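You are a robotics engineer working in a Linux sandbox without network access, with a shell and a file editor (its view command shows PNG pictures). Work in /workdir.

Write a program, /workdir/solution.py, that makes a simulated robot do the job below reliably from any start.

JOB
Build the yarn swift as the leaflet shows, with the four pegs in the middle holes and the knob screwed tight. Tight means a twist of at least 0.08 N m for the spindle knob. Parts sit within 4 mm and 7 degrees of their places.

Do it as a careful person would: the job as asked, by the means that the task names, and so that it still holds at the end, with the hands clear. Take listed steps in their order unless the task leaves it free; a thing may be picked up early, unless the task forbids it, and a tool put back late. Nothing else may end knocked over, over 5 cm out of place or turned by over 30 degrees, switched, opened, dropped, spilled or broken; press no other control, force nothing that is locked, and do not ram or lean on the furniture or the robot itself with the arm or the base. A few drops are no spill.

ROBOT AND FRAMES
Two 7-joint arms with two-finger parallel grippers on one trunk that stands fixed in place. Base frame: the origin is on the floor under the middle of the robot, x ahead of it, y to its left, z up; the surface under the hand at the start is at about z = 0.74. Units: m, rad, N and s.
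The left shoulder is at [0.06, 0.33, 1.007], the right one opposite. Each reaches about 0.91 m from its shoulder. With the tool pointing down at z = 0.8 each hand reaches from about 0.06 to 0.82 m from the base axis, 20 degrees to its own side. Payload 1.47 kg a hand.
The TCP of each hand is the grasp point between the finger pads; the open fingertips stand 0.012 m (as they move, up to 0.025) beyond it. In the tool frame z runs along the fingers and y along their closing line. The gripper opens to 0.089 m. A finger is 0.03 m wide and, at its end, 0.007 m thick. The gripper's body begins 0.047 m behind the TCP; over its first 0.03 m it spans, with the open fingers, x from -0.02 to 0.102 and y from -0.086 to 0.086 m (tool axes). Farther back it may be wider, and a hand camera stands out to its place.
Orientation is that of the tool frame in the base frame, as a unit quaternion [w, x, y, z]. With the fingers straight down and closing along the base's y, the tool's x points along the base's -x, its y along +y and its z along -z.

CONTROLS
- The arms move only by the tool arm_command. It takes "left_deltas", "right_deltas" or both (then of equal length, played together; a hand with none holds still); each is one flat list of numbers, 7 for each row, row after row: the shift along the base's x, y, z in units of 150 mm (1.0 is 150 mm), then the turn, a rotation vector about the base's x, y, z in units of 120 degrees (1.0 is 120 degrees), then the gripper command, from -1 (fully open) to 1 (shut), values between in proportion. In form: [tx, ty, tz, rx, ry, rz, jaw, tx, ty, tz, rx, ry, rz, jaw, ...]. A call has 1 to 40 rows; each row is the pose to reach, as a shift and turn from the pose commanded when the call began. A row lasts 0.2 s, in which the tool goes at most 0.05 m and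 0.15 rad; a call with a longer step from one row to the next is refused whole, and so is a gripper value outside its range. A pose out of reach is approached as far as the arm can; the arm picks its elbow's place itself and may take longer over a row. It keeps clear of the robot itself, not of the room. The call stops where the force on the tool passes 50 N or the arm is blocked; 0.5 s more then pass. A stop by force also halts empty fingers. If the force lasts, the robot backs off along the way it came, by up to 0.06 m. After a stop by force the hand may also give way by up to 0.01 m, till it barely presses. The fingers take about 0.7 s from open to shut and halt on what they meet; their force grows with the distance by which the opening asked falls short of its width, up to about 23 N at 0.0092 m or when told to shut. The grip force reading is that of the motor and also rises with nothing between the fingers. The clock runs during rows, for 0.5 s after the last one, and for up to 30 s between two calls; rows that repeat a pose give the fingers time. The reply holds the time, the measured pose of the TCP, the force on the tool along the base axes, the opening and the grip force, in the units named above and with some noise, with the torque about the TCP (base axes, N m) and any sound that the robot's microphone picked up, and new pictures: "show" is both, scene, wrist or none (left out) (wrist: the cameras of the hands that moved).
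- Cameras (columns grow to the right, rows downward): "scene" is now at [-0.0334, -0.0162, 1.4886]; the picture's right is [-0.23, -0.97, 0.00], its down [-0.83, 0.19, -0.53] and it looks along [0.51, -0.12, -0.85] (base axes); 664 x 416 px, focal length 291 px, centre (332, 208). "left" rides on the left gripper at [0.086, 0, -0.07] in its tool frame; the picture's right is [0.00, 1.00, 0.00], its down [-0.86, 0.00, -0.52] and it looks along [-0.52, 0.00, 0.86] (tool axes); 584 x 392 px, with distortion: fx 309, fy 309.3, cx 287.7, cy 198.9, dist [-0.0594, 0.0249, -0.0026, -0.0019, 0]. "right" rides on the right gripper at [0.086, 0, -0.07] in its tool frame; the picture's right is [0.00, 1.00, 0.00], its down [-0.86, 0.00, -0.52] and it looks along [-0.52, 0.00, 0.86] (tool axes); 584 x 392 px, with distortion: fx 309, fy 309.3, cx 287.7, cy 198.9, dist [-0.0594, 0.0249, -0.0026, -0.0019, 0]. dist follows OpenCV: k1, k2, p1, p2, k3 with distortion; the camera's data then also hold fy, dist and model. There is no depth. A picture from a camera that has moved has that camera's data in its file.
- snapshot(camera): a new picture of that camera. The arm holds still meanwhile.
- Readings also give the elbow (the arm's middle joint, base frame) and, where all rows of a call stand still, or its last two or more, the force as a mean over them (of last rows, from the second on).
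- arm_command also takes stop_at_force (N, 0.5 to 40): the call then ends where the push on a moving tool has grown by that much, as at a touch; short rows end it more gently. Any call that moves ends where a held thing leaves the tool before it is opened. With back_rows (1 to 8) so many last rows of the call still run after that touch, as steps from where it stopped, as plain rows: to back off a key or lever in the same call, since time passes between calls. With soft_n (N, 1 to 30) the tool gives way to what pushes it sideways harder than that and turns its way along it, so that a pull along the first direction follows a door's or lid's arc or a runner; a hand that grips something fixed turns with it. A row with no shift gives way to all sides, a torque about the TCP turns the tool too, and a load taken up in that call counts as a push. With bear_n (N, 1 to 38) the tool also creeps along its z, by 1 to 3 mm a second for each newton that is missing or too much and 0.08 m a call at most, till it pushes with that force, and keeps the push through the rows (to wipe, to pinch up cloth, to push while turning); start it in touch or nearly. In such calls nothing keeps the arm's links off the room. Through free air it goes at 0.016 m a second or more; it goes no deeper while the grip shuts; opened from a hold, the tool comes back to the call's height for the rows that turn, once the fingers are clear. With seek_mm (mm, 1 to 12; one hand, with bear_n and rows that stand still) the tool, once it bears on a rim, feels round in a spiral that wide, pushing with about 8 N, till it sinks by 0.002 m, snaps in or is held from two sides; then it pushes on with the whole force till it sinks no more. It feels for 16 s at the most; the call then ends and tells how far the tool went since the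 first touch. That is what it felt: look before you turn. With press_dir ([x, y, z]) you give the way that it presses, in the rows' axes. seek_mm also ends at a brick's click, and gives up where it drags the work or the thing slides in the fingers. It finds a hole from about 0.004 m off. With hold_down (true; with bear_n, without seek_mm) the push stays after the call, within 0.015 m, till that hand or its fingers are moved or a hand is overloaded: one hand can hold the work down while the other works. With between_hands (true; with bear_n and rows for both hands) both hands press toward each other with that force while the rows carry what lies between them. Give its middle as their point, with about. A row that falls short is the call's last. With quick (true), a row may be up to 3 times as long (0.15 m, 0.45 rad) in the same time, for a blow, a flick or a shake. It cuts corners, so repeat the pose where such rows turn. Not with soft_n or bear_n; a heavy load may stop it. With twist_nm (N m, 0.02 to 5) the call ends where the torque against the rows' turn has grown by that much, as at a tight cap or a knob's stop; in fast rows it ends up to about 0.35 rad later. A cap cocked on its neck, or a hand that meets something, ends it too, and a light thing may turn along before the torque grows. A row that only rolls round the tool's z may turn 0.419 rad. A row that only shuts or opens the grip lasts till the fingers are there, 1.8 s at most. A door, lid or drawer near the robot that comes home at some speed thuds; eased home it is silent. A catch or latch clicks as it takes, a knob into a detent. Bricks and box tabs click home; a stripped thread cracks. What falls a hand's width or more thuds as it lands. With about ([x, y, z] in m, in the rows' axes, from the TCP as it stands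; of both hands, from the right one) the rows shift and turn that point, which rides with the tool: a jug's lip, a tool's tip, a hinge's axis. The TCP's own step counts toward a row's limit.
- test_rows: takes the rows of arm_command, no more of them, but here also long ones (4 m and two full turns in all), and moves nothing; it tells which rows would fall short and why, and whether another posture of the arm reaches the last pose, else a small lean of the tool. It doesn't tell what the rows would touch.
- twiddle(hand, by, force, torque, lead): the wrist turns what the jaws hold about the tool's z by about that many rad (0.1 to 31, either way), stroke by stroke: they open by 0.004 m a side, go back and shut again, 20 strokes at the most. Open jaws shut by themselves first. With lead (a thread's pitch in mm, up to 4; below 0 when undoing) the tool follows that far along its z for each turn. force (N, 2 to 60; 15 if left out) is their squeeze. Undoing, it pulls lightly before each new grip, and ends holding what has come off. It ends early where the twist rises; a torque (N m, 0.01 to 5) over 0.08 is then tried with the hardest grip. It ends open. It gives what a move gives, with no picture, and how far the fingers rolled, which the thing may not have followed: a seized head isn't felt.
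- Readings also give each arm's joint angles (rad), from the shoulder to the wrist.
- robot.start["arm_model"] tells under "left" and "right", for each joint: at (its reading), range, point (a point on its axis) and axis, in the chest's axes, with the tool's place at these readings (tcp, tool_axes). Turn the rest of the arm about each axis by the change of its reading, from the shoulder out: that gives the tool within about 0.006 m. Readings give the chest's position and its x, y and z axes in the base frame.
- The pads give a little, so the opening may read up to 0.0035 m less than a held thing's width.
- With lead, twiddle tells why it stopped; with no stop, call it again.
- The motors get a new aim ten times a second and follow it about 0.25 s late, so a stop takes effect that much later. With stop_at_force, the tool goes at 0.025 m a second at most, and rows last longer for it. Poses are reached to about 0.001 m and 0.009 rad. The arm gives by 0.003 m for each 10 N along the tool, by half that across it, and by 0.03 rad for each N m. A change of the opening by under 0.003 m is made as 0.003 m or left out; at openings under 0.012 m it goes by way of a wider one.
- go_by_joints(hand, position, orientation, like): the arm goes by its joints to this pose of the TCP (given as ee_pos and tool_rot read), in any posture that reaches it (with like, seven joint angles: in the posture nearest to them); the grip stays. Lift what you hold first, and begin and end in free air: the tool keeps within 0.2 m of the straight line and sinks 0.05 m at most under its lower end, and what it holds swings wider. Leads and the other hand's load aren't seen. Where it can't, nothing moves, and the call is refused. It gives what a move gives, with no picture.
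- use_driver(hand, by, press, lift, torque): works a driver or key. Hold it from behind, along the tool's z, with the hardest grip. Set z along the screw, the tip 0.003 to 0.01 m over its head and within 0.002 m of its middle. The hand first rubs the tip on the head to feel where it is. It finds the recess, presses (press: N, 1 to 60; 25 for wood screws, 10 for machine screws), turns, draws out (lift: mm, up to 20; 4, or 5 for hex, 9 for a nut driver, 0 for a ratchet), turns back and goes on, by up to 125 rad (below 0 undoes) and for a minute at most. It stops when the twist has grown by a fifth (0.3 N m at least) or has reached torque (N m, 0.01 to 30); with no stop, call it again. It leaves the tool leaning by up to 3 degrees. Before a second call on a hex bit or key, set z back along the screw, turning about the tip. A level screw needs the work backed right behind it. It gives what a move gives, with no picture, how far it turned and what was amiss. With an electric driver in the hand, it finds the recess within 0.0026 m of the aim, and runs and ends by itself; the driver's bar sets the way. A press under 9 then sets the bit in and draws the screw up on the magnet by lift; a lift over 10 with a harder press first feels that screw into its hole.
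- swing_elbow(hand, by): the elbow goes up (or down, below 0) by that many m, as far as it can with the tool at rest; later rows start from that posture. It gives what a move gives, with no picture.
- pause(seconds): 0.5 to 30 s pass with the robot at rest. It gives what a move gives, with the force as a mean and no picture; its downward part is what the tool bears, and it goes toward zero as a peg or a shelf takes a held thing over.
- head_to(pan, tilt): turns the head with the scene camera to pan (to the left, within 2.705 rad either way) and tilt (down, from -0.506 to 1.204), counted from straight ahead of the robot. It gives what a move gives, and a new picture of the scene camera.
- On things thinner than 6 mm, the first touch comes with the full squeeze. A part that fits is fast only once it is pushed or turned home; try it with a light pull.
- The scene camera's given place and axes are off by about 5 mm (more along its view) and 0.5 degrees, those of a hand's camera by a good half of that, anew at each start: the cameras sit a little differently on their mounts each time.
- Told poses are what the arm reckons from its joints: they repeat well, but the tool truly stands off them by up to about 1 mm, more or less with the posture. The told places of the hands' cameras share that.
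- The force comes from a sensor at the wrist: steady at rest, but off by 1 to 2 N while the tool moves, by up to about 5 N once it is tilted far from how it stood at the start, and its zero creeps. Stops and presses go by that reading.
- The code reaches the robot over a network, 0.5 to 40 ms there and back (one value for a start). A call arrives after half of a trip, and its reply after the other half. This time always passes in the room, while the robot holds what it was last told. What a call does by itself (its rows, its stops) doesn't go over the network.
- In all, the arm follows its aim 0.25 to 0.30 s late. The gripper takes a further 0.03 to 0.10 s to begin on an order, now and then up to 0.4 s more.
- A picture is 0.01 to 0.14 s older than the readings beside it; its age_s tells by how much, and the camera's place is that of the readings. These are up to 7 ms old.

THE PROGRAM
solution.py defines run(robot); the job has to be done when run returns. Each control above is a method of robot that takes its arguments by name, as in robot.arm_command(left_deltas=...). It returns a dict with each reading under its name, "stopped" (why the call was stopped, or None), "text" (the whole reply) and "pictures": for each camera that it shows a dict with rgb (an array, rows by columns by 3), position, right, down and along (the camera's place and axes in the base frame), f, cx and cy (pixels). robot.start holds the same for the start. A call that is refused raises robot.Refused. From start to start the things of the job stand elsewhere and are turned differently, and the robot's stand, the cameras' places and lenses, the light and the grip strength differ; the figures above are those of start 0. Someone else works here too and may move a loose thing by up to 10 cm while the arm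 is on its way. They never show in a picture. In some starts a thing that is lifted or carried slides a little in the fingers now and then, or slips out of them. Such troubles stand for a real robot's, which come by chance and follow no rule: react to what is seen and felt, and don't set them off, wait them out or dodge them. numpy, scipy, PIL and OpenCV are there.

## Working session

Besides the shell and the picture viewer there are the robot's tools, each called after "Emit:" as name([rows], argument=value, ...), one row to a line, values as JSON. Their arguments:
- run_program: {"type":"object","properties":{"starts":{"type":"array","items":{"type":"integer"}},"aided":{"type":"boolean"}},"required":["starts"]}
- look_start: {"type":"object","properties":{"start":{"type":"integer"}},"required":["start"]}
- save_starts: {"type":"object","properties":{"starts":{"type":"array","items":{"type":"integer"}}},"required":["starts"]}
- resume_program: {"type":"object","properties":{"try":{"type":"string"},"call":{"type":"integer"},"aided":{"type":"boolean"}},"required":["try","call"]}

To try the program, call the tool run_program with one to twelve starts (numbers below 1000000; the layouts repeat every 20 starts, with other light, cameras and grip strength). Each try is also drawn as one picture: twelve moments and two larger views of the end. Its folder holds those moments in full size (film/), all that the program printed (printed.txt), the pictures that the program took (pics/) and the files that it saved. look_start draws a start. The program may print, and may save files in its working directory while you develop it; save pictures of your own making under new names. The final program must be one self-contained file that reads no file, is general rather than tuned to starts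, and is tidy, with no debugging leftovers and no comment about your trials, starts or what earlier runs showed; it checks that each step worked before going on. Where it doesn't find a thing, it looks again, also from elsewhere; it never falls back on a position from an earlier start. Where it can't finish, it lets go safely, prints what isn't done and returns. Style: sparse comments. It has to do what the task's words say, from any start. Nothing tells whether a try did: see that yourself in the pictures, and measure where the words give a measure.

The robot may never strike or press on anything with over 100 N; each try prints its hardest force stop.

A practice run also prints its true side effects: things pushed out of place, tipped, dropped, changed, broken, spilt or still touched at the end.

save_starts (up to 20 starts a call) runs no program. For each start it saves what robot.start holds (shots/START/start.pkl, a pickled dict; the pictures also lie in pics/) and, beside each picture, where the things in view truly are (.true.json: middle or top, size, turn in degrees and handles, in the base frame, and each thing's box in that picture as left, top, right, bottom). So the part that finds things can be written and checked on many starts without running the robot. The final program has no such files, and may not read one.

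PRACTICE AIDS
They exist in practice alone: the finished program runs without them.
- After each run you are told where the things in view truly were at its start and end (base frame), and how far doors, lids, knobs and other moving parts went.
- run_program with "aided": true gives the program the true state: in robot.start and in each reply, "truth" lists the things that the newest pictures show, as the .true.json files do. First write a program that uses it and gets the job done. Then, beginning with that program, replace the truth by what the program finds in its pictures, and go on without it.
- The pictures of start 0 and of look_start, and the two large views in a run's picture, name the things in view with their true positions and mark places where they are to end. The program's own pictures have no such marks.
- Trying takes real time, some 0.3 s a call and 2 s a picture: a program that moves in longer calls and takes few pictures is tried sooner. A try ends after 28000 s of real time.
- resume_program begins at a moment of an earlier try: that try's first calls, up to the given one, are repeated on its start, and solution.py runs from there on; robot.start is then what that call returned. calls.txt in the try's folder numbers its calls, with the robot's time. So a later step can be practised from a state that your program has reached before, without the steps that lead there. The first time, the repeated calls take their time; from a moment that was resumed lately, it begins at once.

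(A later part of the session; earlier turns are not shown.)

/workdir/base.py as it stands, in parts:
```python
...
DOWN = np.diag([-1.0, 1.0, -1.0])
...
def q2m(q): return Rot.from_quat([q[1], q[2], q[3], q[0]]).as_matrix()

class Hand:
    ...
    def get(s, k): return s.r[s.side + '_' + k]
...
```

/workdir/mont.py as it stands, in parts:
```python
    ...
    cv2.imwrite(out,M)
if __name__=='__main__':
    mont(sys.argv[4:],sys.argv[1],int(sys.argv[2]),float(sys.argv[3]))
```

View /workdir/v/a.png

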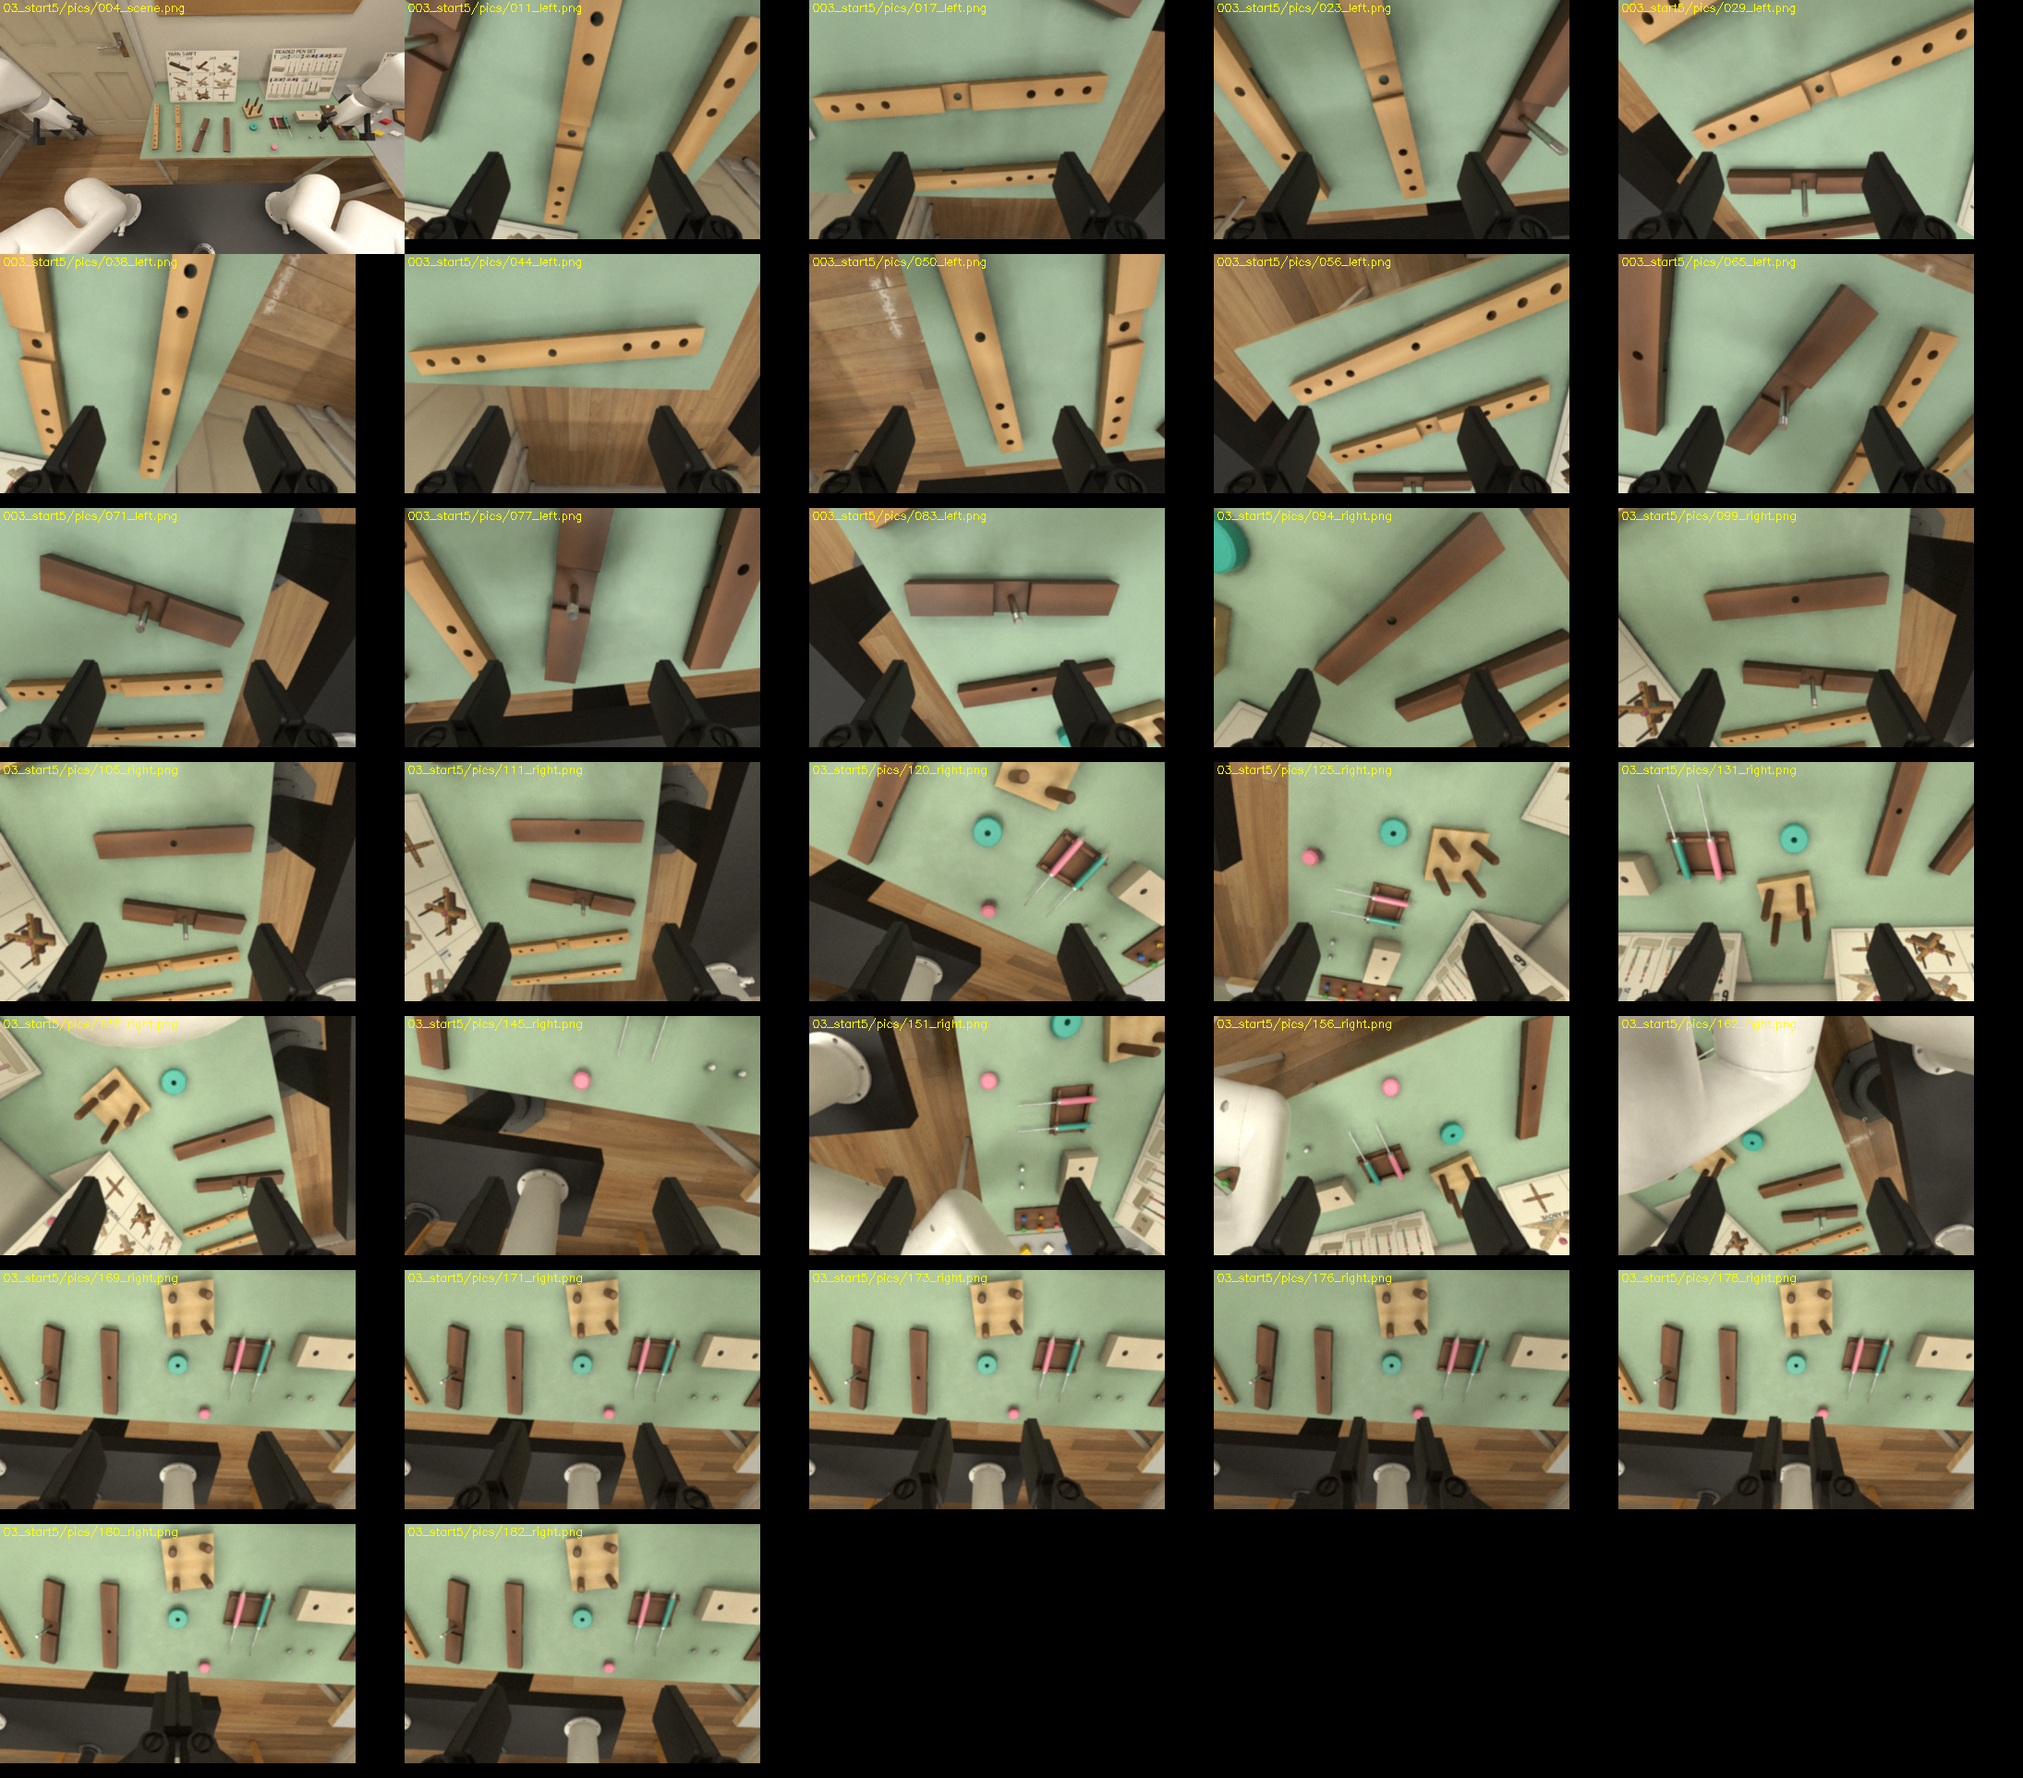

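```bash
cd /workdir; python3 -c "
import pickle,numpy as np
from base import *
log=pickle.load(open('runs/003_start5/log.pkl','rb'))
for tag,side,r in log[1:]:
    R=q2m(r[side+'_tool_rot'])@DOWN
    print(tag,side,r[side+'_ee_pos'],round(np.arctan2(R[1,0],R[0,0]),2),r[side+'_joint angles'],r[side+'_elbow'],[ (k,v) for k,v in r.items() if 'allow' in k][0][1] if any('allow' in k for k in r) else '', r['stopped'])
print(log[15][2]['text'])
"
```

```text
swift arm0 left [0.4597, 0.1385, 0.8405] 0.3 [1.442, 0.194, -1.004, 2.311, 0.244, 0.742, -2.574] [0.115, 0.2521, 1.2889] [0.524, -6.283] None
swift arm0 left [0.4602, 0.1386, 0.8704] 1.6 [1.492, 0.094, -1.054, 2.283, 0.112, 0.815, -1.182] [0.1102, 0.28, 1.2961] [1.92, -4.887] None
swift arm0 left [0.4602, 0.1389, 0.8405] 3.0 [1.45, 0.201, -1.014, 2.307, 0.251, 0.745, 0.119] [0.114, 0.2508, 1.2888] [3.316, -3.491] None
swift arm0 left [0.4596, 0.139, 0.87] -1.88 [1.517, 0.096, -1.08, 2.288, 0.119, 0.812, 1.614] [0.1091, 0.2801, 1.2959] [4.712, -2.094] None
swift arm1 left [0.4712, 0.2698, 0.8399] 0.3 [1.288, 0.058, -1.143, 2.417, 0.084, 0.702, -2.761] [0.1171, 0.3061, 1.2979] [0.175, -6.283] None
swift arm1 left [0.4714, 0.27, 0.8698] 1.6 [1.066, -0.065, -0.918, 2.388, -0.072, 0.792, -1.344] [0.1032, 0.339, 1.3008] [2.443, -4.363] None
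swift arm1 left [0.4713, 0.2704, 0.84] 3.0 [0.908, 0.033, -0.763, 2.416, 0.035, 0.703, -0.026] [0.1181, 0.315, 1.2989] [2.967, -3.84] None
swift arm1 left [0.4708, 0.2703, 0.8703] -1.88 [0.799, -0.051, -0.653, 2.388, -0.042, 0.794, 1.435] [0.1011, 0.333, 1.3018] [5.236, -1.571] None
spindle foot0 left [0.4017, 0.0043, 0.8401] 0.3 [1.511, 0.258, -0.766, 2.203, 0.26, 0.766, -2.269] [0.1029, 0.221, 1.281] [0.873, -5.934] None
spindle foot0 left [0.4023, 0.0049, 0.8703] 1.6 [1.679, 0.22, -0.948, 2.175, 0.236, 0.85, -0.953] [0.092, 0.2322, 1.286] [2.094, -4.538] None
spindle foot0 left [0.4018, 0.0045, 0.84] 3.0 [1.745, 0.351, -1.018, 2.19, 0.417, 0.806, 0.316] [0.0821, 0.1971, 1.273] [3.491, -3.142] None
spindle foot0 left [0.402, 0.0045, 0.8696] -1.88 [1.995, 0.471, -1.321, 2.149, 0.571, 0.951, 1.604] [0.0471, 0.1772, 1.2621] [4.887, -1.745] None
cross foot right [0.4325, -0.1357, 0.8503] 0.7 [2.129, -0.815, -1.532, 2.318, -0.951, 1.108, -2.67] [0.2172, -0.482, 1.2089] [6.283, -0.524] None
cross foot right [0.4311, -0.1349, 0.9041] 1.37 [2.58, -2.018, -0.897, 2.19, -1.607, 2.36, -3.06] [0.3178, -0.4431, 0.9102] [6.109, 0.0] None
cross foot right [0.4267, -0.1342, 0.9433] 1.43 [2.744, -2.019, -0.716, 2.124, -1.588, 2.515, -3.061] [0.3328, -0.4071, 0.9159] [6.109, 0.0] None
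cross foot right [0.426, -0.1349, 1.0039] 1.5 [2.923, -1.927, -0.52, 1.979, -1.545, 2.663, -3.061] [0.349, -0.3669, 0.9479] [6.109, 0.0] None
spacer ring right [0.4691, -0.294, 0.9836] -2.6 [1.993, -1.517, -0.99, 2.093, -1.215, 2.033, 0.506] [0.2188, -0.5779, 1.052] [3.316, -3.665] None
spacer ring right [0.4695, -0.2943, 1.0039] -1.31 [2.138, -1.644, -0.853, 2.026, -1.279, 2.229, -0.738] [0.252, -0.5569, 1.0201] [4.538, -2.269] None
spacer ring right [0.469, -0.2935, 0.9837] -0.01 [2.199, -1.765, -0.82, 2.054, -1.36, 2.318, -2.011] [0.264, -0.5461, 0.9861] [5.934, -1.047] None
spacer ring right [0.4688, -0.2944, 1.0362] 1.13 [2.58, -1.854, -0.45, 1.908, -1.504, 2.714, -3.06] [0.322, -0.4668, 0.9711] [6.283, 0.0] None
spindle knob right [0.3363, -0.3756, 1.0164] -2.97 [1.836, -1.791, -0.62, 2.332, -0.986, 2.388, 0.988] [0.167, -0.6069, 0.9849] [4.887, -4.014] None
spindle knob right [0.3359, -0.3761, 1.036] -1.67 [2.136, -1.89, -0.428, 2.231, -0.962, 2.627, -0.093] [0.2348, -0.566, 0.9611] [6.283, -1.222] None
spindle knob right [0.336, -0.3761, 1.0162] -0.37 [2.162, -1.967, -0.426, 2.267, -0.984, 2.662, -1.372] [0.2392, -0.5581, 0.938] [6.283, -1.396] None
spindle knob right [0.3361, -0.3762, 1.0362] 1.14 [2.461, -1.97, -0.23, 2.154, -0.864, 2.868, -2.573] [0.2928, -0.5031, 0.9401] [6.283, 0.0] None
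pegs right [0.5542, -0.2831, 1.0865] -3.06 [2.028, -0.717, -1.381, 1.58, -0.717, 1.689, 0.529] [0.188, -0.473, 1.2342] [2.967, -3.84] None
jaw right [0.5542, -0.2831, 1.0865] -3.06 [2.028, -0.717, -1.381, 1.58, -0.717, 1.689, 0.529] [0.188, -0.473, 1.2342] [2.967, -3.84] None
jaw right [0.5542, -0.2831, 1.0865] -3.06 [2.028, -0.717, -1.381, 1.58, -0.717, 1.689, 0.529] [0.188, -0.473, 1.2342] [2.967, -3.84] None
jaw right [0.5542, -0.2831, 1.0865] -3.06 [2.028, -0.717, -1.381, 1.58, -0.717, 1.689, 0.529] [0.188, -0.473, 1.2342] [2.967, -3.84] None
jaw right [0.5542, -0.2831, 1.0865] -3.06 [2.028, -0.717, -1.381, 1.58, -0.717, 1.689, 0.529] [0.188, -0.473, 1.2342] [2.967, -3.84] None
jaw right [0.5542, -0.2831, 1.0865] -3.06 [2.028, -0.717, -1.381, 1.58, -0.717, 1.689, 0.529] [0.188, -0.473, 1.2342] [2.967, -3.84] None
jaw right [0.5542, -0.2831, 1.0865] -3.06 [2.028, -0.717, -1.381, 1.58, -0.717, 1.689, 0.529] [0.188, -0.473, 1.2342] [2.967, -3.84] None
clock: 116.8
left_ee_pos: [0.2995, 0.4997, 1.0001]
left_tool_rot: [0.0, 0.809, 0.588, 0.0]
left_contact_force: [-0.1, 0.0, 0.2]
left_mean force: [0.06, 0.03, 0.13]
left_ft_torque: [-0.01, -0.02, 0.0]
left_opening: 0.0889
left_grip_force: 0.1
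left_joint angles: [1.976, 0.714, -2.71, 2.499, 0.286, 1.321, 0.353]
left_elbow: [0.0191, 0.1779, 1.2601]
right_ee_pos: [0.4267, -0.1342, 0.9433]
right_tool_rot: [-0.003, -0.656, 0.755, -0.002]
right_contact_force: [-0.1, -0.2, 0.1]
right_mean force: [-0.03, -0.11, 0.16]
right_ft_torque: [0.03, -0.01, 0.0]
right_opening: 0.0889
right_grip_force: 0.1
right_joint angles: [2.744, -2.019, -0.716, 2.124, -1.588, 2.515, -3.061]
right_elbow: [0.3328, -0.4071, 0.9159]
right joints allow a turn about the tool's z of: [6.109, 0.0]
chest position: [-0.0, -0.0002, 1.0071]
chest axes: [[1.0, 0.0, 0.0], [0.0, 1.0, 0.0], [0.0, 0.0, 1.0]]
head pan, tilt: [-0.002, 0.969]
```

```bash
cd /workdir; mkdir -p src; cat > src/a_geom.py <<'E'
"""Builds the yarn swift: crossed feet, spacer ring, crossed arms, knob, and a peg in each middle hole."""
import cv2
import numpy as np
from scipy.spatial.transform import Rotation

TABLE = 0.74
UP = np.array([0.0, 0.0, 1.0])
DOWN = np.diag([-1.0, 1.0, -1.0])


# ---------------------------------------------------------------- geometry

def turn(vector):
    return cv2.Rodrigues(np.asarray(vector, float))[0]


def turn_vector(matrix):
    return Rotation.from_matrix(matrix).as_rotvec()


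def pose(place, rotation=None):
    T = np.eye(4)
    T[:3, 3] = place
    if rotation is not None:
        T[:3, :3] = rotation
    return T


def flat(x, y, z, yaw=0.0):
    return pose([x, y, z], turn(UP * yaw))


def downward(x, y, z, yaw):
    return pose([x, y, z], turn(UP * yaw) @ DOWN)


def inverse(T):
    return pose(-T[:3, :3].T @ T[:3, 3], T[:3, :3].T)


def apply(T, points):
    return np.asarray(points, float) @ T[:3, :3].T + T[:3, 3]


def shifted(T, shift):
    return pose(T[:3, 3] + shift, T[:3, :3])


def at_height(T, z):
    return shifted(T, UP * (z - T[2, 3]))


def yaw_of(T):
    return np.arctan2(-T[0, 1], T[1, 1])


def lean_of(T):
    return np.arccos(np.clip(abs(T[2, 2]), 0, 1))


def wrap(angle, period=2 * np.pi):
    return (angle + period / 2) % period - period / 2


def unit(v):
    return v / np.maximum(np.linalg.norm(v, axis=-1, keepdims=True), 1e-12)


def apart(A, B):
    return np.linalg.norm(A[:2, 3] - B[:2, 3])

E
cat > src/b_shapes.py <<'E'

# ---------------------------------------------------------------- shapes

class Shape:
    """Edges to look for in pictures, and solids that hide them. The origin is the middle of the underside."""

    def __init__(self):
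        self.rows, self.boxes, self.drums, self.flanks = [], [], [], []

    def edge(self, point, along, face_a, face_b, depth_a=1.0, depth_b=1.0, kind=0):
        self.rows.append(np.r_[point, along, face_a, face_b, depth_a, depth_b, kind])

    def line(self, a, b, *faces):
        a, b = np.array(a, float), np.array(b, float)
        count = max(2, int(np.linalg.norm(b - a) / 0.004))
        for t in (np.arange(count) + 0.75) / (count + 0.5):
            self.edge(a + (b - a) * t, unit(b - a), *faces)

    def circle(self, x, z, radius, face_a, face_b, kind):
        count = int(np.clip(radius * 3200, 16, 56))
        for angle in np.arange(count) * 2 * np.pi / count:
            out = np.array([np.cos(angle), np.sin(angle), 0])
            self.edge([x, 0, z] + out * radius, np.cross(UP, out),
                      out * face_a[0] + UP * face_a[1], out * face_b[0] + UP * face_b[1], kind=kind)

    def hole(self, x, z, radius, facing=1):
        self.circle(x, z, radius, (0, facing), (0, facing), HOLE)

    def turned(self, profile, capped=(True, True)):
        """A round body from its (radius, z) profile, bottom to top."""
        profile = np.array(profile, float)
        steps = unit(np.diff(profile, axis=0))
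        normals = [(0, -1)] + [(s[1], -s[0]) for s in steps] + [(0, 1)]
        for i, (radius, z) in enumerate(profile):
            if (i > 0 or capped[0]) and (i < len(profile) - 1 or capped[1]):
                self.circle(0, z, radius, normals[i], normals[i + 1], OUTLINE)
        for (r0, z0), (r1, z1) in zip(profile, profile[1:]):
            self.drums.append((z0, z1, min(r0, r1)))
            if z1 - z0 > 0.005:
                self.flanks.append((r0, z0, r1, z1))

    def block(self, x0, x1, width, z0, z1):
        self.boxes.append((np.array([x0, -width / 2, z0]), np.array([x1, width / 2, z1])))

    def edges(self, eye):
        """Points, tangents and kinds of the edges that face a camera at eye."""
        rows = np.array(self.rows)
        sight = eye - rows[:, :3]
        square = (sight ** 2).sum(1)
        seen = [(sight * rows[:, 6 + 3 * i:9 + 3 * i]).sum(1) * rows[:, 12 + i] / square for i in (0, 1)]
        thin = [(s > -0.001) & (s < 0.011) for s in seen]
        outline = (seen[0] > 0) != (seen[1] > 0)
        keep = (np.maximum(*seen) > 0) & (outline | (rows[:, 14] != OUTLINE))
        keep &= (rows[:, 14] != CREASE) | ~(thin[0] | thin[1])
        points, tangents = [rows[keep, :3]], [rows[keep, 3:6]]
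        kinds = [np.where(outline, OUTLINE, rows[:, 14])[keep]]
        reach, bearing = np.hypot(*eye[:2]), np.arctan2(eye[1], eye[0])
        for r0, z0, r1, z1 in self.flanks:
            cosine = (r0 + (r1 - r0) * (eye[2] - z0) / (z1 - z0)) / max(reach, 1e-6)
            if abs(cosine) < 0.95:
                count = max(3, int((z1 - z0) / 0.002))
                t = ((np.arange(count) + 0.5) / count)[:, None]
                for angle in (bearing - np.arccos(cosine), bearing + np.arccos(cosine)):
                    out = np.array([np.cos(angle), np.sin(angle), 0])
                    a, b = out * r0 + UP * z0, out * r1 + UP * z1
                    points.append(a + (b - a) * t)
                    tangents.append(np.tile(unit(b - a), (count, 1)))
                    kinds.append(np.full(count, OUTLINE))
        return np.vstack(points), np.vstack(tangents), np.concatenate(kinds)

    def hides(self, points, eye, grow):
        """Which points lie behind the solids, grown by a margin."""
        ray = eye - points
        ray = np.where(np.abs(ray) < 1e-9, 1e-9, ray)
        hidden = np.zeros(len(points), bool)
        for low, high in self.boxes:
            a, b = (low - grow - points) / ray, (high + grow - points) / ray
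            hidden |= np.maximum(np.minimum(a, b).max(1), 0) < np.minimum(np.maximum(a, b).min(1), 1)
        for z0, z1, radius in self.drums:
            a, b = (z0 - grow - points[:, 2]) / ray[:, 2], (z1 + grow - points[:, 2]) / ray[:, 2]
            first, last = np.maximum(np.minimum(a, b), 0), np.minimum(np.maximum(a, b), 1)
            t = np.clip(-(points[:, :2] * ray[:, :2]).sum(1) / (ray[:, :2] ** 2).sum(1), first, last)
            near = np.linalg.norm(points[:, :2] + ray[:, :2] * t[:, None], axis=1)
            hidden |= (first < last) & (near < radius + grow)
        return hidden


CREASE, OUTLINE, HOLE = 0, 1, 2


def plank(length, width, height, notch=0.0, notch_up=True, holes=(), bore=0.0):
    """A bar with a half-lap notch in its middle."""
    shape = Shape()
    X, Y, Z = np.eye(3)
    l, w, n, half = length / 2, width / 2, notch / 2, height / 2
    cut, whole, way = (height, 0.0, Z) if notch_up else (0.0, height, -Z)
    for s in (-1, 1):
        shape.block(*sorted((s * n, s * l)), width, 0, height)
        shape.line([-l, s * w, whole], [l, s * w, whole], -way, s * Y, width, height)
        for z, face in ((cut, way), (whole, -way)):
            shape.line([s * l, -w, z], [s * l, w, z], face, s * X, length, height)
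        for t in (-1, 1):
            shape.line([s * n, t * w, cut], [s * l, t * w, cut], way, t * Y, width, height)
            shape.line([s * l, t * w, 0], [s * l, t * w, height], s * X, t * Y, width, length)
        if notch:
            shape.line([s * n, -w, cut], [s * n, w, cut], way, -s * X, length, half)
            shape.line([-n, s * w, half], [n, s * w, half], way, s * Y, width, half)
    shape.block(-n - 0.001, n + 0.001, width, *sorted((whole, half)))
    for x, radius in holes:
        shape.hole(x, height, radius)
    if bore:
        shape.hole(0, half if notch_up else height, bore)
    return shape

E
cat > src/c_fit.py <<'E'

# ---------------------------------------------------------------- cameras and edge fitting

class Body:
    def __init__(self, shape, T, name=''):
        self.shape, self.T, self.name = shape, T, name


class View:
    """A picture with its camera. mount is the camera's shared correction; fingers hide part of it."""

    def __init__(self, picture, mount, fingers=()):
        self.rgb = np.asarray(picture['rgb'])
        axes = np.array([picture['right'], picture['down'], picture['along']], float).T
        u, _, v = np.linalg.svd(axes)
        self.told, self.mount, self.fingers = pose(picture['position'], u @ v), mount, list(fingers)
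        self.focal = np.array([picture['f'], picture.get('fy', picture['f'])], float)
        self.centre = np.array([picture['cx'], picture['cy']], float)
        self.dist = np.array(picture.get('dist', np.zeros(5)), float)
        self.size = np.array(self.rgb.shape[1::-1])
        smooth = cv2.GaussianBlur(self.rgb.astype(np.float32), (0, 0), 0.7)
        self.tones = smooth @ np.float32([[0.33, 1.4, -0.5], [0.33, -1.4, -0.5], [0.33, 0, 1.0]])

    @property
    def T(self):
        return self.told @ self.mount.T

    def project(self, points):
        local = apply(inverse(self.T), points)
        depth = np.maximum(local[..., 2], 1e-3)
        x, y = local[..., 0] / depth, local[..., 1] / depth
        square = x * x + y * y
        k1, k2, p1, p2, k3 = self.dist
        r = np.minimum(square, 3.0)
        radial = 1 + r * (k1 + r * (k2 + r * k3))
        bent = np.stack([x * radial + 2 * p1 * x * y + p2 * (r + 2 * x * x),
                         y * radial + 2 * p2 * x * y + p1 * (r + 2 * y * y)], -1)
        return np.where(square[..., None] < 3.0, bent * self.focal + self.centre, -1e3)

    def inside(self, pixels, margin=0):
        return ((pixels >= margin) & (pixels <= self.size - 1 - margin)).all(-1)

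    def edges(self, body, others):
        """The body's visible edge points, with their pixels, picture normals and kinds."""
        eye = self.T[:3, 3]
        points, tangents, kinds = body.shape.edges(apply(inverse(body.T), eye))
        points, tangents = apply(body.T, points), tangents @ body.T[:3, :3].T
        pixels = self.project(points)
        along = self.project(points + tangents * 1e-4) - pixels
        keep = self.inside(pixels, 5)
        for other in {body, *others, *self.fingers}:
            back = inverse(other.T)
            grow = -0.0003 if other is body else 0.0006
            keep[keep] = ~other.shape.hides(apply(back, points[keep]), apply(back, eye), grow)
        along = unit(along[keep])
        return points[keep], pixels[keep], np.stack([-along[:, 1], along[:, 0]], 1), kinds[keep]

    def search(self, pixels, normals, reach):
        """Offset along each normal to the picture's edge, and that edge's contrast."""
        steps = np.arange(-reach - 1.5, reach + 1.6, 0.5)
        along = normals[:, ::-1] * [1, -1]
        profile = 0
        for side in (-1.0, 0.0, 1.0):
            grid = np.float32((pixels + along * side)[:, None] + normals[:, None] * steps[:, None])
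            profile = profile + cv2.remap(self.tones, grid, None, cv2.INTER_CUBIC, borderMode=cv2.BORDER_REPLICATE) / 3
        slope = np.linalg.norm(profile[:, 4:] - profile[:, :-4], axis=2)
        left, middle, right, steps = slope[:, :-2], slope[:, 1:-1], slope[:, 2:], steps[3:-3]
        merit = np.where((middle >= left) & (middle > right), middle, 0) / (1 + (steps / reach) ** 2)
        i, best = np.arange(len(pixels)), merit.argmax(1)
        left, middle, right = left[i, best], middle[i, best], right[i, best]
        offset = steps[best] + 0.25 * np.clip((right - left) / np.maximum(2 * middle - left - right, 1e-6), -1, 1)
        return offset, np.where(merit[i, best] > 0, middle, 0)

    def measure(self, body, others, reach):
        """Per edge point: its place, how its pixel moves with it, offset to the picture's edge, weight."""
        points, pixels, normals, _ = self.edges(body, others)
        if len(points) == 0:
            return np.zeros((0, 3)), np.zeros((0, 3)), np.zeros(0), np.zeros(0)
        offset, contrast = self.search(pixels, normals, reach)
        slope = np.stack([((self.project(points + e * 1e-5) - pixels) * normals).sum(1) / 1e-5 for e in np.eye(3)], 1)
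        return points, slope, offset, np.clip((contrast - 5) / 25, 0, 1)


def fit(views, groups, others=(), reaches=(6, 4, 2.5, 2, 2), mount_spread=None):
    """Moves each group of bodies, as one, till its edges lie on those of the pictures.

    A group is (bodies, spread): how far it may shift and turn from where it is thought to be, in base axes.
    With mount_spread the camera's mount is fitted too. Returns each group's remaining spread.
    """
    bodies = [body for group, _ in groups for body in group] + list(others)
    spread = np.concatenate([s for _, s in groups] + [np.zeros(6) if mount_spread is None else mount_spread])
    moved = np.zeros(len(spread))
    for reach in reaches:
        rows, offsets, weights = [], [], []
        for view in views:
            for g, (group, _) in enumerate(groups):
                for body in group:
                    points, slope, offset, weight = view.measure(body, bodies, reach)
                    J = np.zeros((len(points), len(spread)))
                    J[:, 6 * g:6 * g + 6] = np.hstack([slope, np.cross(points - group[0].T[:3, 3], slope)])
                    R, eye = view.T[:3, :3], view.T[:3, 3]
                    J[:, -6:] = -np.hstack([slope @ R, np.cross(points - eye, slope) @ R])
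                    rows.append(J * spread)
                    offsets.append(offset)
                    weights.append(weight)
        J, offset, weight = np.vstack(rows), np.concatenate(offsets), np.concatenate(weights)
        step = np.zeros(len(spread))
        for scale in np.geomspace(reach, max(0.5, reach / 5), 6):
            w = weight / (1 + ((offset - J @ step) / scale) ** 2) ** 2
            H = J.T @ (J * w[:, None]) + np.eye(len(spread))
            step = np.linalg.solve(H, J.T @ (w * offset) - moved)
        moved += step
        change = (step * spread).reshape(-1, 6)
        for (group, _), d in zip(groups, change):
            pivot = group[0].T[:3, 3].copy()
            motion = pose(pivot + d[:3], turn(d[3:])) @ pose(-pivot)
            for body in group:
                body.T = motion @ body.T
        if mount_spread is not None:
            views[0].mount.T = views[0].mount.T @ pose(change[-1, :3], turn(change[-1, 3:]))
    return (np.sqrt(np.diag(np.linalg.inv(H))) * spread).reshape(-1, 6)


def agreement(view, body, others=()):
    """The share of the body's visible edge points that lie on an edge of the picture, and their number."""
    _, _, offset, weight = view.measure(body, others, 2.5)
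    return float(((np.abs(offset) < 1.2) & (weight > 0.08)).sum()) / max(len(offset), 1), len(offset)

E
cat > dev.py <<'E'
import glob, pickle, json, sys, os
def load(*names):
    g = {}
    for n in names: exec(compile(open(n).read(), n, 'exec'), g)
    return g
E
cat > t1.py <<'E'
from dev import *
globals().update(load('src/a_geom.py','src/b_shapes.py','src/c_fit.py'))
def draw(view,bodies,others=(),k=3,reach=2.5):
    im=cv2.resize(view.rgb[...,::-1],None,fx=k,fy=k,interpolation=cv2.INTER_CUBIC)
    for b in bodies:
        p,px,n,kd=view.edges(b,list(bodies)+list(others))
        if len(p)==0: continue
        o,c=view.search(px,n,reach)
        for q,oo,cc in zip(px,o,c):
            cv2.circle(im,tuple(np.round(((q+0.5)*k-0.5)*16).astype(int)),20,(0,255,0) if abs(oo)<0.6 and cc>7 else (0,255,255) if abs(oo)<1.2 and cc>7 else (0,0,255),-1,cv2.LINE_AA,4)
    return im
if __name__=='__main__':
    log=pickle.load(open('runs/003_start5/log.pkl','rb'))
    mount=Body(None,np.eye(4))
    views=[View(r['pictures']['left'],mount) for tag,side,r in log if side=='left']
    def arm(up,hs=(0.08,0.11,0.14),hr=0.0048,notch=0.031,bore=0.0045): return plank(0.32,0.03,0.016,notch,up,[(s*h,hr) for h in hs for s in(-1,1)],bore)
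    A=Body(arm(True),flat(0.49,0.139,0.74,np.radians(6)));B=Body(arm(False),flat(0.501,0.27,0.74,np.radians(7)))
    F=Body(plank(0.22,0.036,0.018,0.037,True),flat(0.432,0.005,0.74,np.radians(162)))
    C=Body(plank(0.22,0.036,0.018,0.037,False,bore=0.0045),flat(0.432,-0.136,0.74,np.radians(-5)))
    sp=np.array([0.002,0.002,0,0,0,0.02])
    print(fit(views,[([b],sp) for b in (A,B,F,C)],reaches=(12,8,6,4,3,2,2,2),mount_spread=np.array([.003]*3+[.01]*3)))
    print(mount.T[:3,3]*1000,np.degrees(turn_vector(mount.T[:3,:3])))
    for b in (A,B,F,C): print(b.T[:3,3],np.degrees(yaw_of(b.T)))
    for v in views: print([np.round(agreement(v,b,(A,B,F,C)),2) for b in (A,B,F,C)])
    cv2.imwrite('v/a.png',np.hstack([draw(views[i],(A,B,F,C),k=2) for i in (1,11)]))
E
python3 t1.py
```

```text
[[4.29979752e-05 2.62555468e-05 0.00000000e+00 0.00000000e+00
  0.00000000e+00 4.09944956e-04]
 [4.82934666e-05 2.55137950e-05 0.00000000e+00 0.00000000e+00
  0.00000000e+00 4.33012116e-04]
 [8.03765786e-05 3.97067313e-05 0.00000000e+00 0.00000000e+00
  0.00000000e+00 6.18641769e-04]
 [1.25746063e-04 5.66175958e-05 0.00000000e+00 0.00000000e+00
  0.00000000e+00 8.81733635e-04]
 [6.66731911e-05 5.41029356e-05 3.38069922e-05 2.23893862e-04
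  2.82495935e-04 3.01204668e-04]]
[ 0.49714576  2.62396705 -1.40323856] [0.18727221 0.01079028 0.01825204]
[0.48986083 0.13902208 0.74      ] 6.161529456584033
[0.5006008  0.26932784 0.74      ] 6.526214928017644
[0.43214787 0.00452212 0.74      ] 162.2092208044004
[ 0.43151506 -0.13690553  0.74      ] -5.108510942474637
[array([  0.97, 211.  ]), array([  0.82, 344.  ]), array([  0.91, 101.  ]), array([0., 0.])]
[array([  1., 379.]), array([  0.74, 373.  ]), array([ 0.96, 24.  ]), array([0., 0.])]
[array([  0.99, 144.  ]), array([  0.71, 225.  ]), array([  0.69, 165.  ]), array([0., 0.])]
[array([  1., 355.]), array([ 1., 53.]), array([  0.85, 187.  ]), array([  0.84, 145.  ])]
[array([  0.84, 251.  ]), array([  1., 222.]), array([0., 0.]), array([0., 0.])]
[array([0., 0.]), array([  1., 373.]), array([0., 0.]), array([0., 0.])]
[array([  0.97, 249.  ]), array([  1., 131.]), array([1., 6.]), array([0., 0.])]
[array([  0.96, 379.  ]), array([  1., 357.]), array([  0.93, 147.  ]), array([0., 0.])]
[array([  0.77, 300.  ]), array([  0.68, 117.  ]), array([  0.93, 187.  ]), array([  0.99, 139.  ])]
[array([  0.87, 380.  ]), array([  0.67, 343.  ]), array([  0.99, 187.  ]), array([0., 0.])]
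[array([  0.82, 176.  ]), array([0., 0.]), array([  0.96, 109.  ]), array([  0.99, 130.  ])]
[array([ 1., 19.]), array([0., 0.]), array([  0.95, 196.  ]), array([  0.87, 205.  ])]
```

View /workdir/v/a.png

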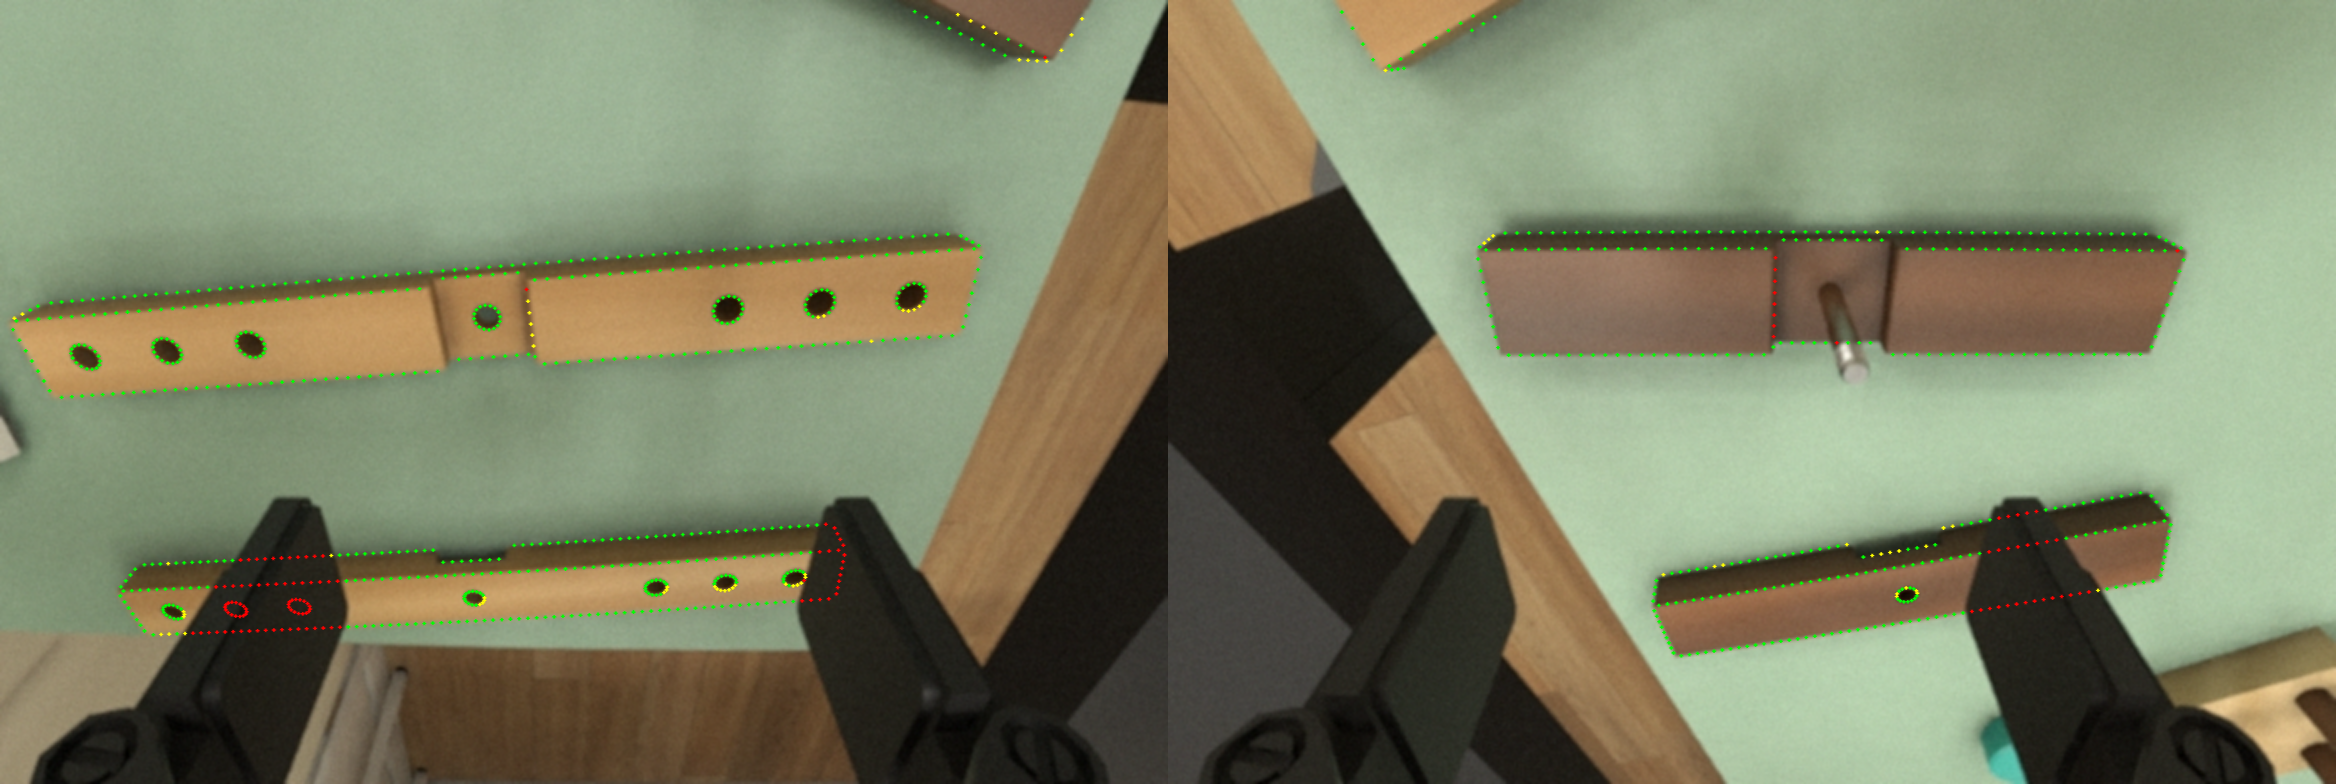

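```bash
cd /workdir; cat > t2.py <<'E'
from t1 import *
from scipy.optimize import minimize_scalar
def pic(path):
    d=json.load(open(path+'.json')); d['rgb']=cv2.imread(path+'.png')[...,::-1]; return d
def cost(views,make,Ts):
    c=0;n=0
    for v,T in zip(views,Ts):
        _,_,o,w=v.measure(Body(make,T),(),3); c+=(w*np.minimum(o**2,2.25)).sum(); n+=w.sum()
    return c/n
def measure(views,maker,params,T0,spread,rounds=3,fixed=()):
    Ts=[T0.copy() for v in views]
    for it in range(rounds):
        sh=maker(**params)
        for i,v in enumerate(views):
            b=Body(sh,Ts[i]); fit([v],[([b],spread)],reaches=(12,8,5,3,2,2) if it==0 else (3,2,2)); Ts[i]=b.T
        for k in params:
            if k in fixed: continue
            xs=params[k]+np.linspace(-1,1,21)*0.001/(it+1)
            params[k]=float(xs[np.argmin([cost(views,maker(**{**params,k:x}),Ts) for x in xs])])
    print({k:round(v*1000,2) for k,v in params.items()},np.sqrt(cost(views,maker(**params),Ts)))
    for T in Ts: print('   ',((T[:3,3]-T0[:3,3])*1000).round(2),np.degrees(turn_vector(T[:3,:3]@T0[:3,:3].T)).round(2))
    return [Body(maker(**params),T) for T in Ts]
if __name__=='__main__':
    log=pickle.load(open('runs/003_start5/log.pkl','rb'))
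    mount=Body(None,pose([0.000497,0.002624,-0.001403],turn(np.radians([0.187,0.011,0.018]))))
    views=[View(r['pictures']['left'],mount) for tag,side,r in log if side=='left']
    sp=np.array([0.002,0.002,0.002,0.005,0.005,0.02])
    measure(views[:4],lambda w,h,n,hr,b:plank(0.32,w,h,n,True,[(s*x,hr) for x in (.08,.11,.14) for s in(-1,1)],b),dict(w=.03,h=.016,n=.031,hr=.0048,b=.0045),flat(0.48986,0.13902,0.74,np.radians(6.16)),sp)
    measure(views[4:8],lambda w,h,n,hr,b:plank(0.32,w,h,n,False,[(s*x,hr) for x in (.08,.11,.14) for s in(-1,1)],b),dict(w=.03,h=.016,n=.031,hr=.0048,b=.0045),flat(0.5006,0.26933,0.74,np.radians(6.53)),sp)
    measure(views[8:],lambda w,h,n:plank(0.22,w,h,n,True),dict(w=.036,h=.018,n=.037),flat(0.43215,0.00452,0.74,np.radians(162.2)),sp)
    m0=Body(None,np.eye(4)); d='runs/002_start0/pics/'
    vs=[View(pic(d+n),m0) for n in ('020_left','028_left')]
    measure(vs,lambda w,h,n,hr,b:plank(0.32,w,h,n,True,[(s*x,hr) for x in (.08,.11,.14) for s in(-1,1)],b),dict(w=.03,h=.016,n=.031,hr=.0048,b=.0045),flat(0.4,0.077,0.74,np.radians(3)),sp)
    def turned(p,hole=None):
        s=Shape(); s.turned(p)
        if hole: s.hole(0,*hole)
        return s
    vs=[View(pic(d+n),m0) for n in ('037_right','040_right')]
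    sp=np.array([0.004,0.004,0.002,0,0,0])
    r=measure(vs,lambda r,c,ch,b:turned([(r,0),(r,.02-ch),(r-c,.02)],(.02,b)),dict(r=.024,c=.002,ch=.002,b=.005),flat(0.284,-0.358,0.74),sp,fixed=('r',))
    k=measure(vs,lambda r,c,ch:turned([(r,0),(r,.022-ch),(r-c,.022)]),dict(r=.015,c=.004,ch=.004),flat(0.353,-0.403,0.74),sp,fixed=())
    cv2.imwrite('v/a.png',np.hstack([draw(vs[i],(r[i],k[i]),k=4)[:1400,600:2000] for i in (0,1)]))
E
python3 t2.py
```

```text
{'w': 29.82, 'h': 15.88, 'n': 31.28, 'hr': 4.65, 'b': 4.4} 0.21059943768185205
    [-0.21  0.18  0.35] [-0.   -0.04 -0.01]
    [-0.01  0.06 -0.04] [ 0.54 -0.07  0.01]
    [0.26 0.17 0.3 ] [-0.01 -0.06  0.01]
    [-0.06 -0.01 -0.05] [-0.23 -0.08  0.03]
{'w': 29.82, 'h': 15.95, 'n': 29.83, 'hr': 4.65, 'b': 4.38} 0.17818288837877982
    [-0.21 -0.05  0.59] [ 0.03  0.03 -0.  ]
    [0.01 0.07 0.17] [ 0.5   0.02 -0.  ]
    [-0.05  0.06  0.1 ] [ 0.01 -0.07 -0.01]
    [-0.22 -0.07  0.32] [-0.32 -0.09  0.02]
{'w': 35.72, 'h': 17.9, 'n': 38.13} 0.2494759942167102
    [ 0.06  0.21 -0.63] [ 0.15 -0.34 -0.08]
    [ 0.34  0.3  -0.96] [ 0.35 -0.08  0.06]
    [0.38 0.04 0.52] [-0.08 -0.27  0.01]
    [ 0.1  -0.11 -0.18] [ 0.06 -0.07  0.08]
{'w': 29.95, 'h': 16.0, 'n': 29.17, 'hr': 4.85, 'b': 4.5} 0.19319466426870233
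    [ 3.67 -4.26 -2.61] [ 0.02 -0.15  0.01]
    [ 3.96 -4.39 -2.73] [0.04 0.03 0.01]
{'r': 24.0, 'c': 1.95, 'ch': 2.03, 'b': 4.75} 0.4915393060177646
    [ 7.21 -1.   -8.14] [0. 0. 0.]
    [ 3.05  0.86 -7.1 ] [0. 0. 0.]
{'r': 15.12, 'c': 4.05, 'ch': 4.17} 0.5700373559353841
    [ 2.   -1.01 -1.75] [0. 0. 0.]
    [ 2.8  -1.21 -2.28] [0. 0. 0.]
```

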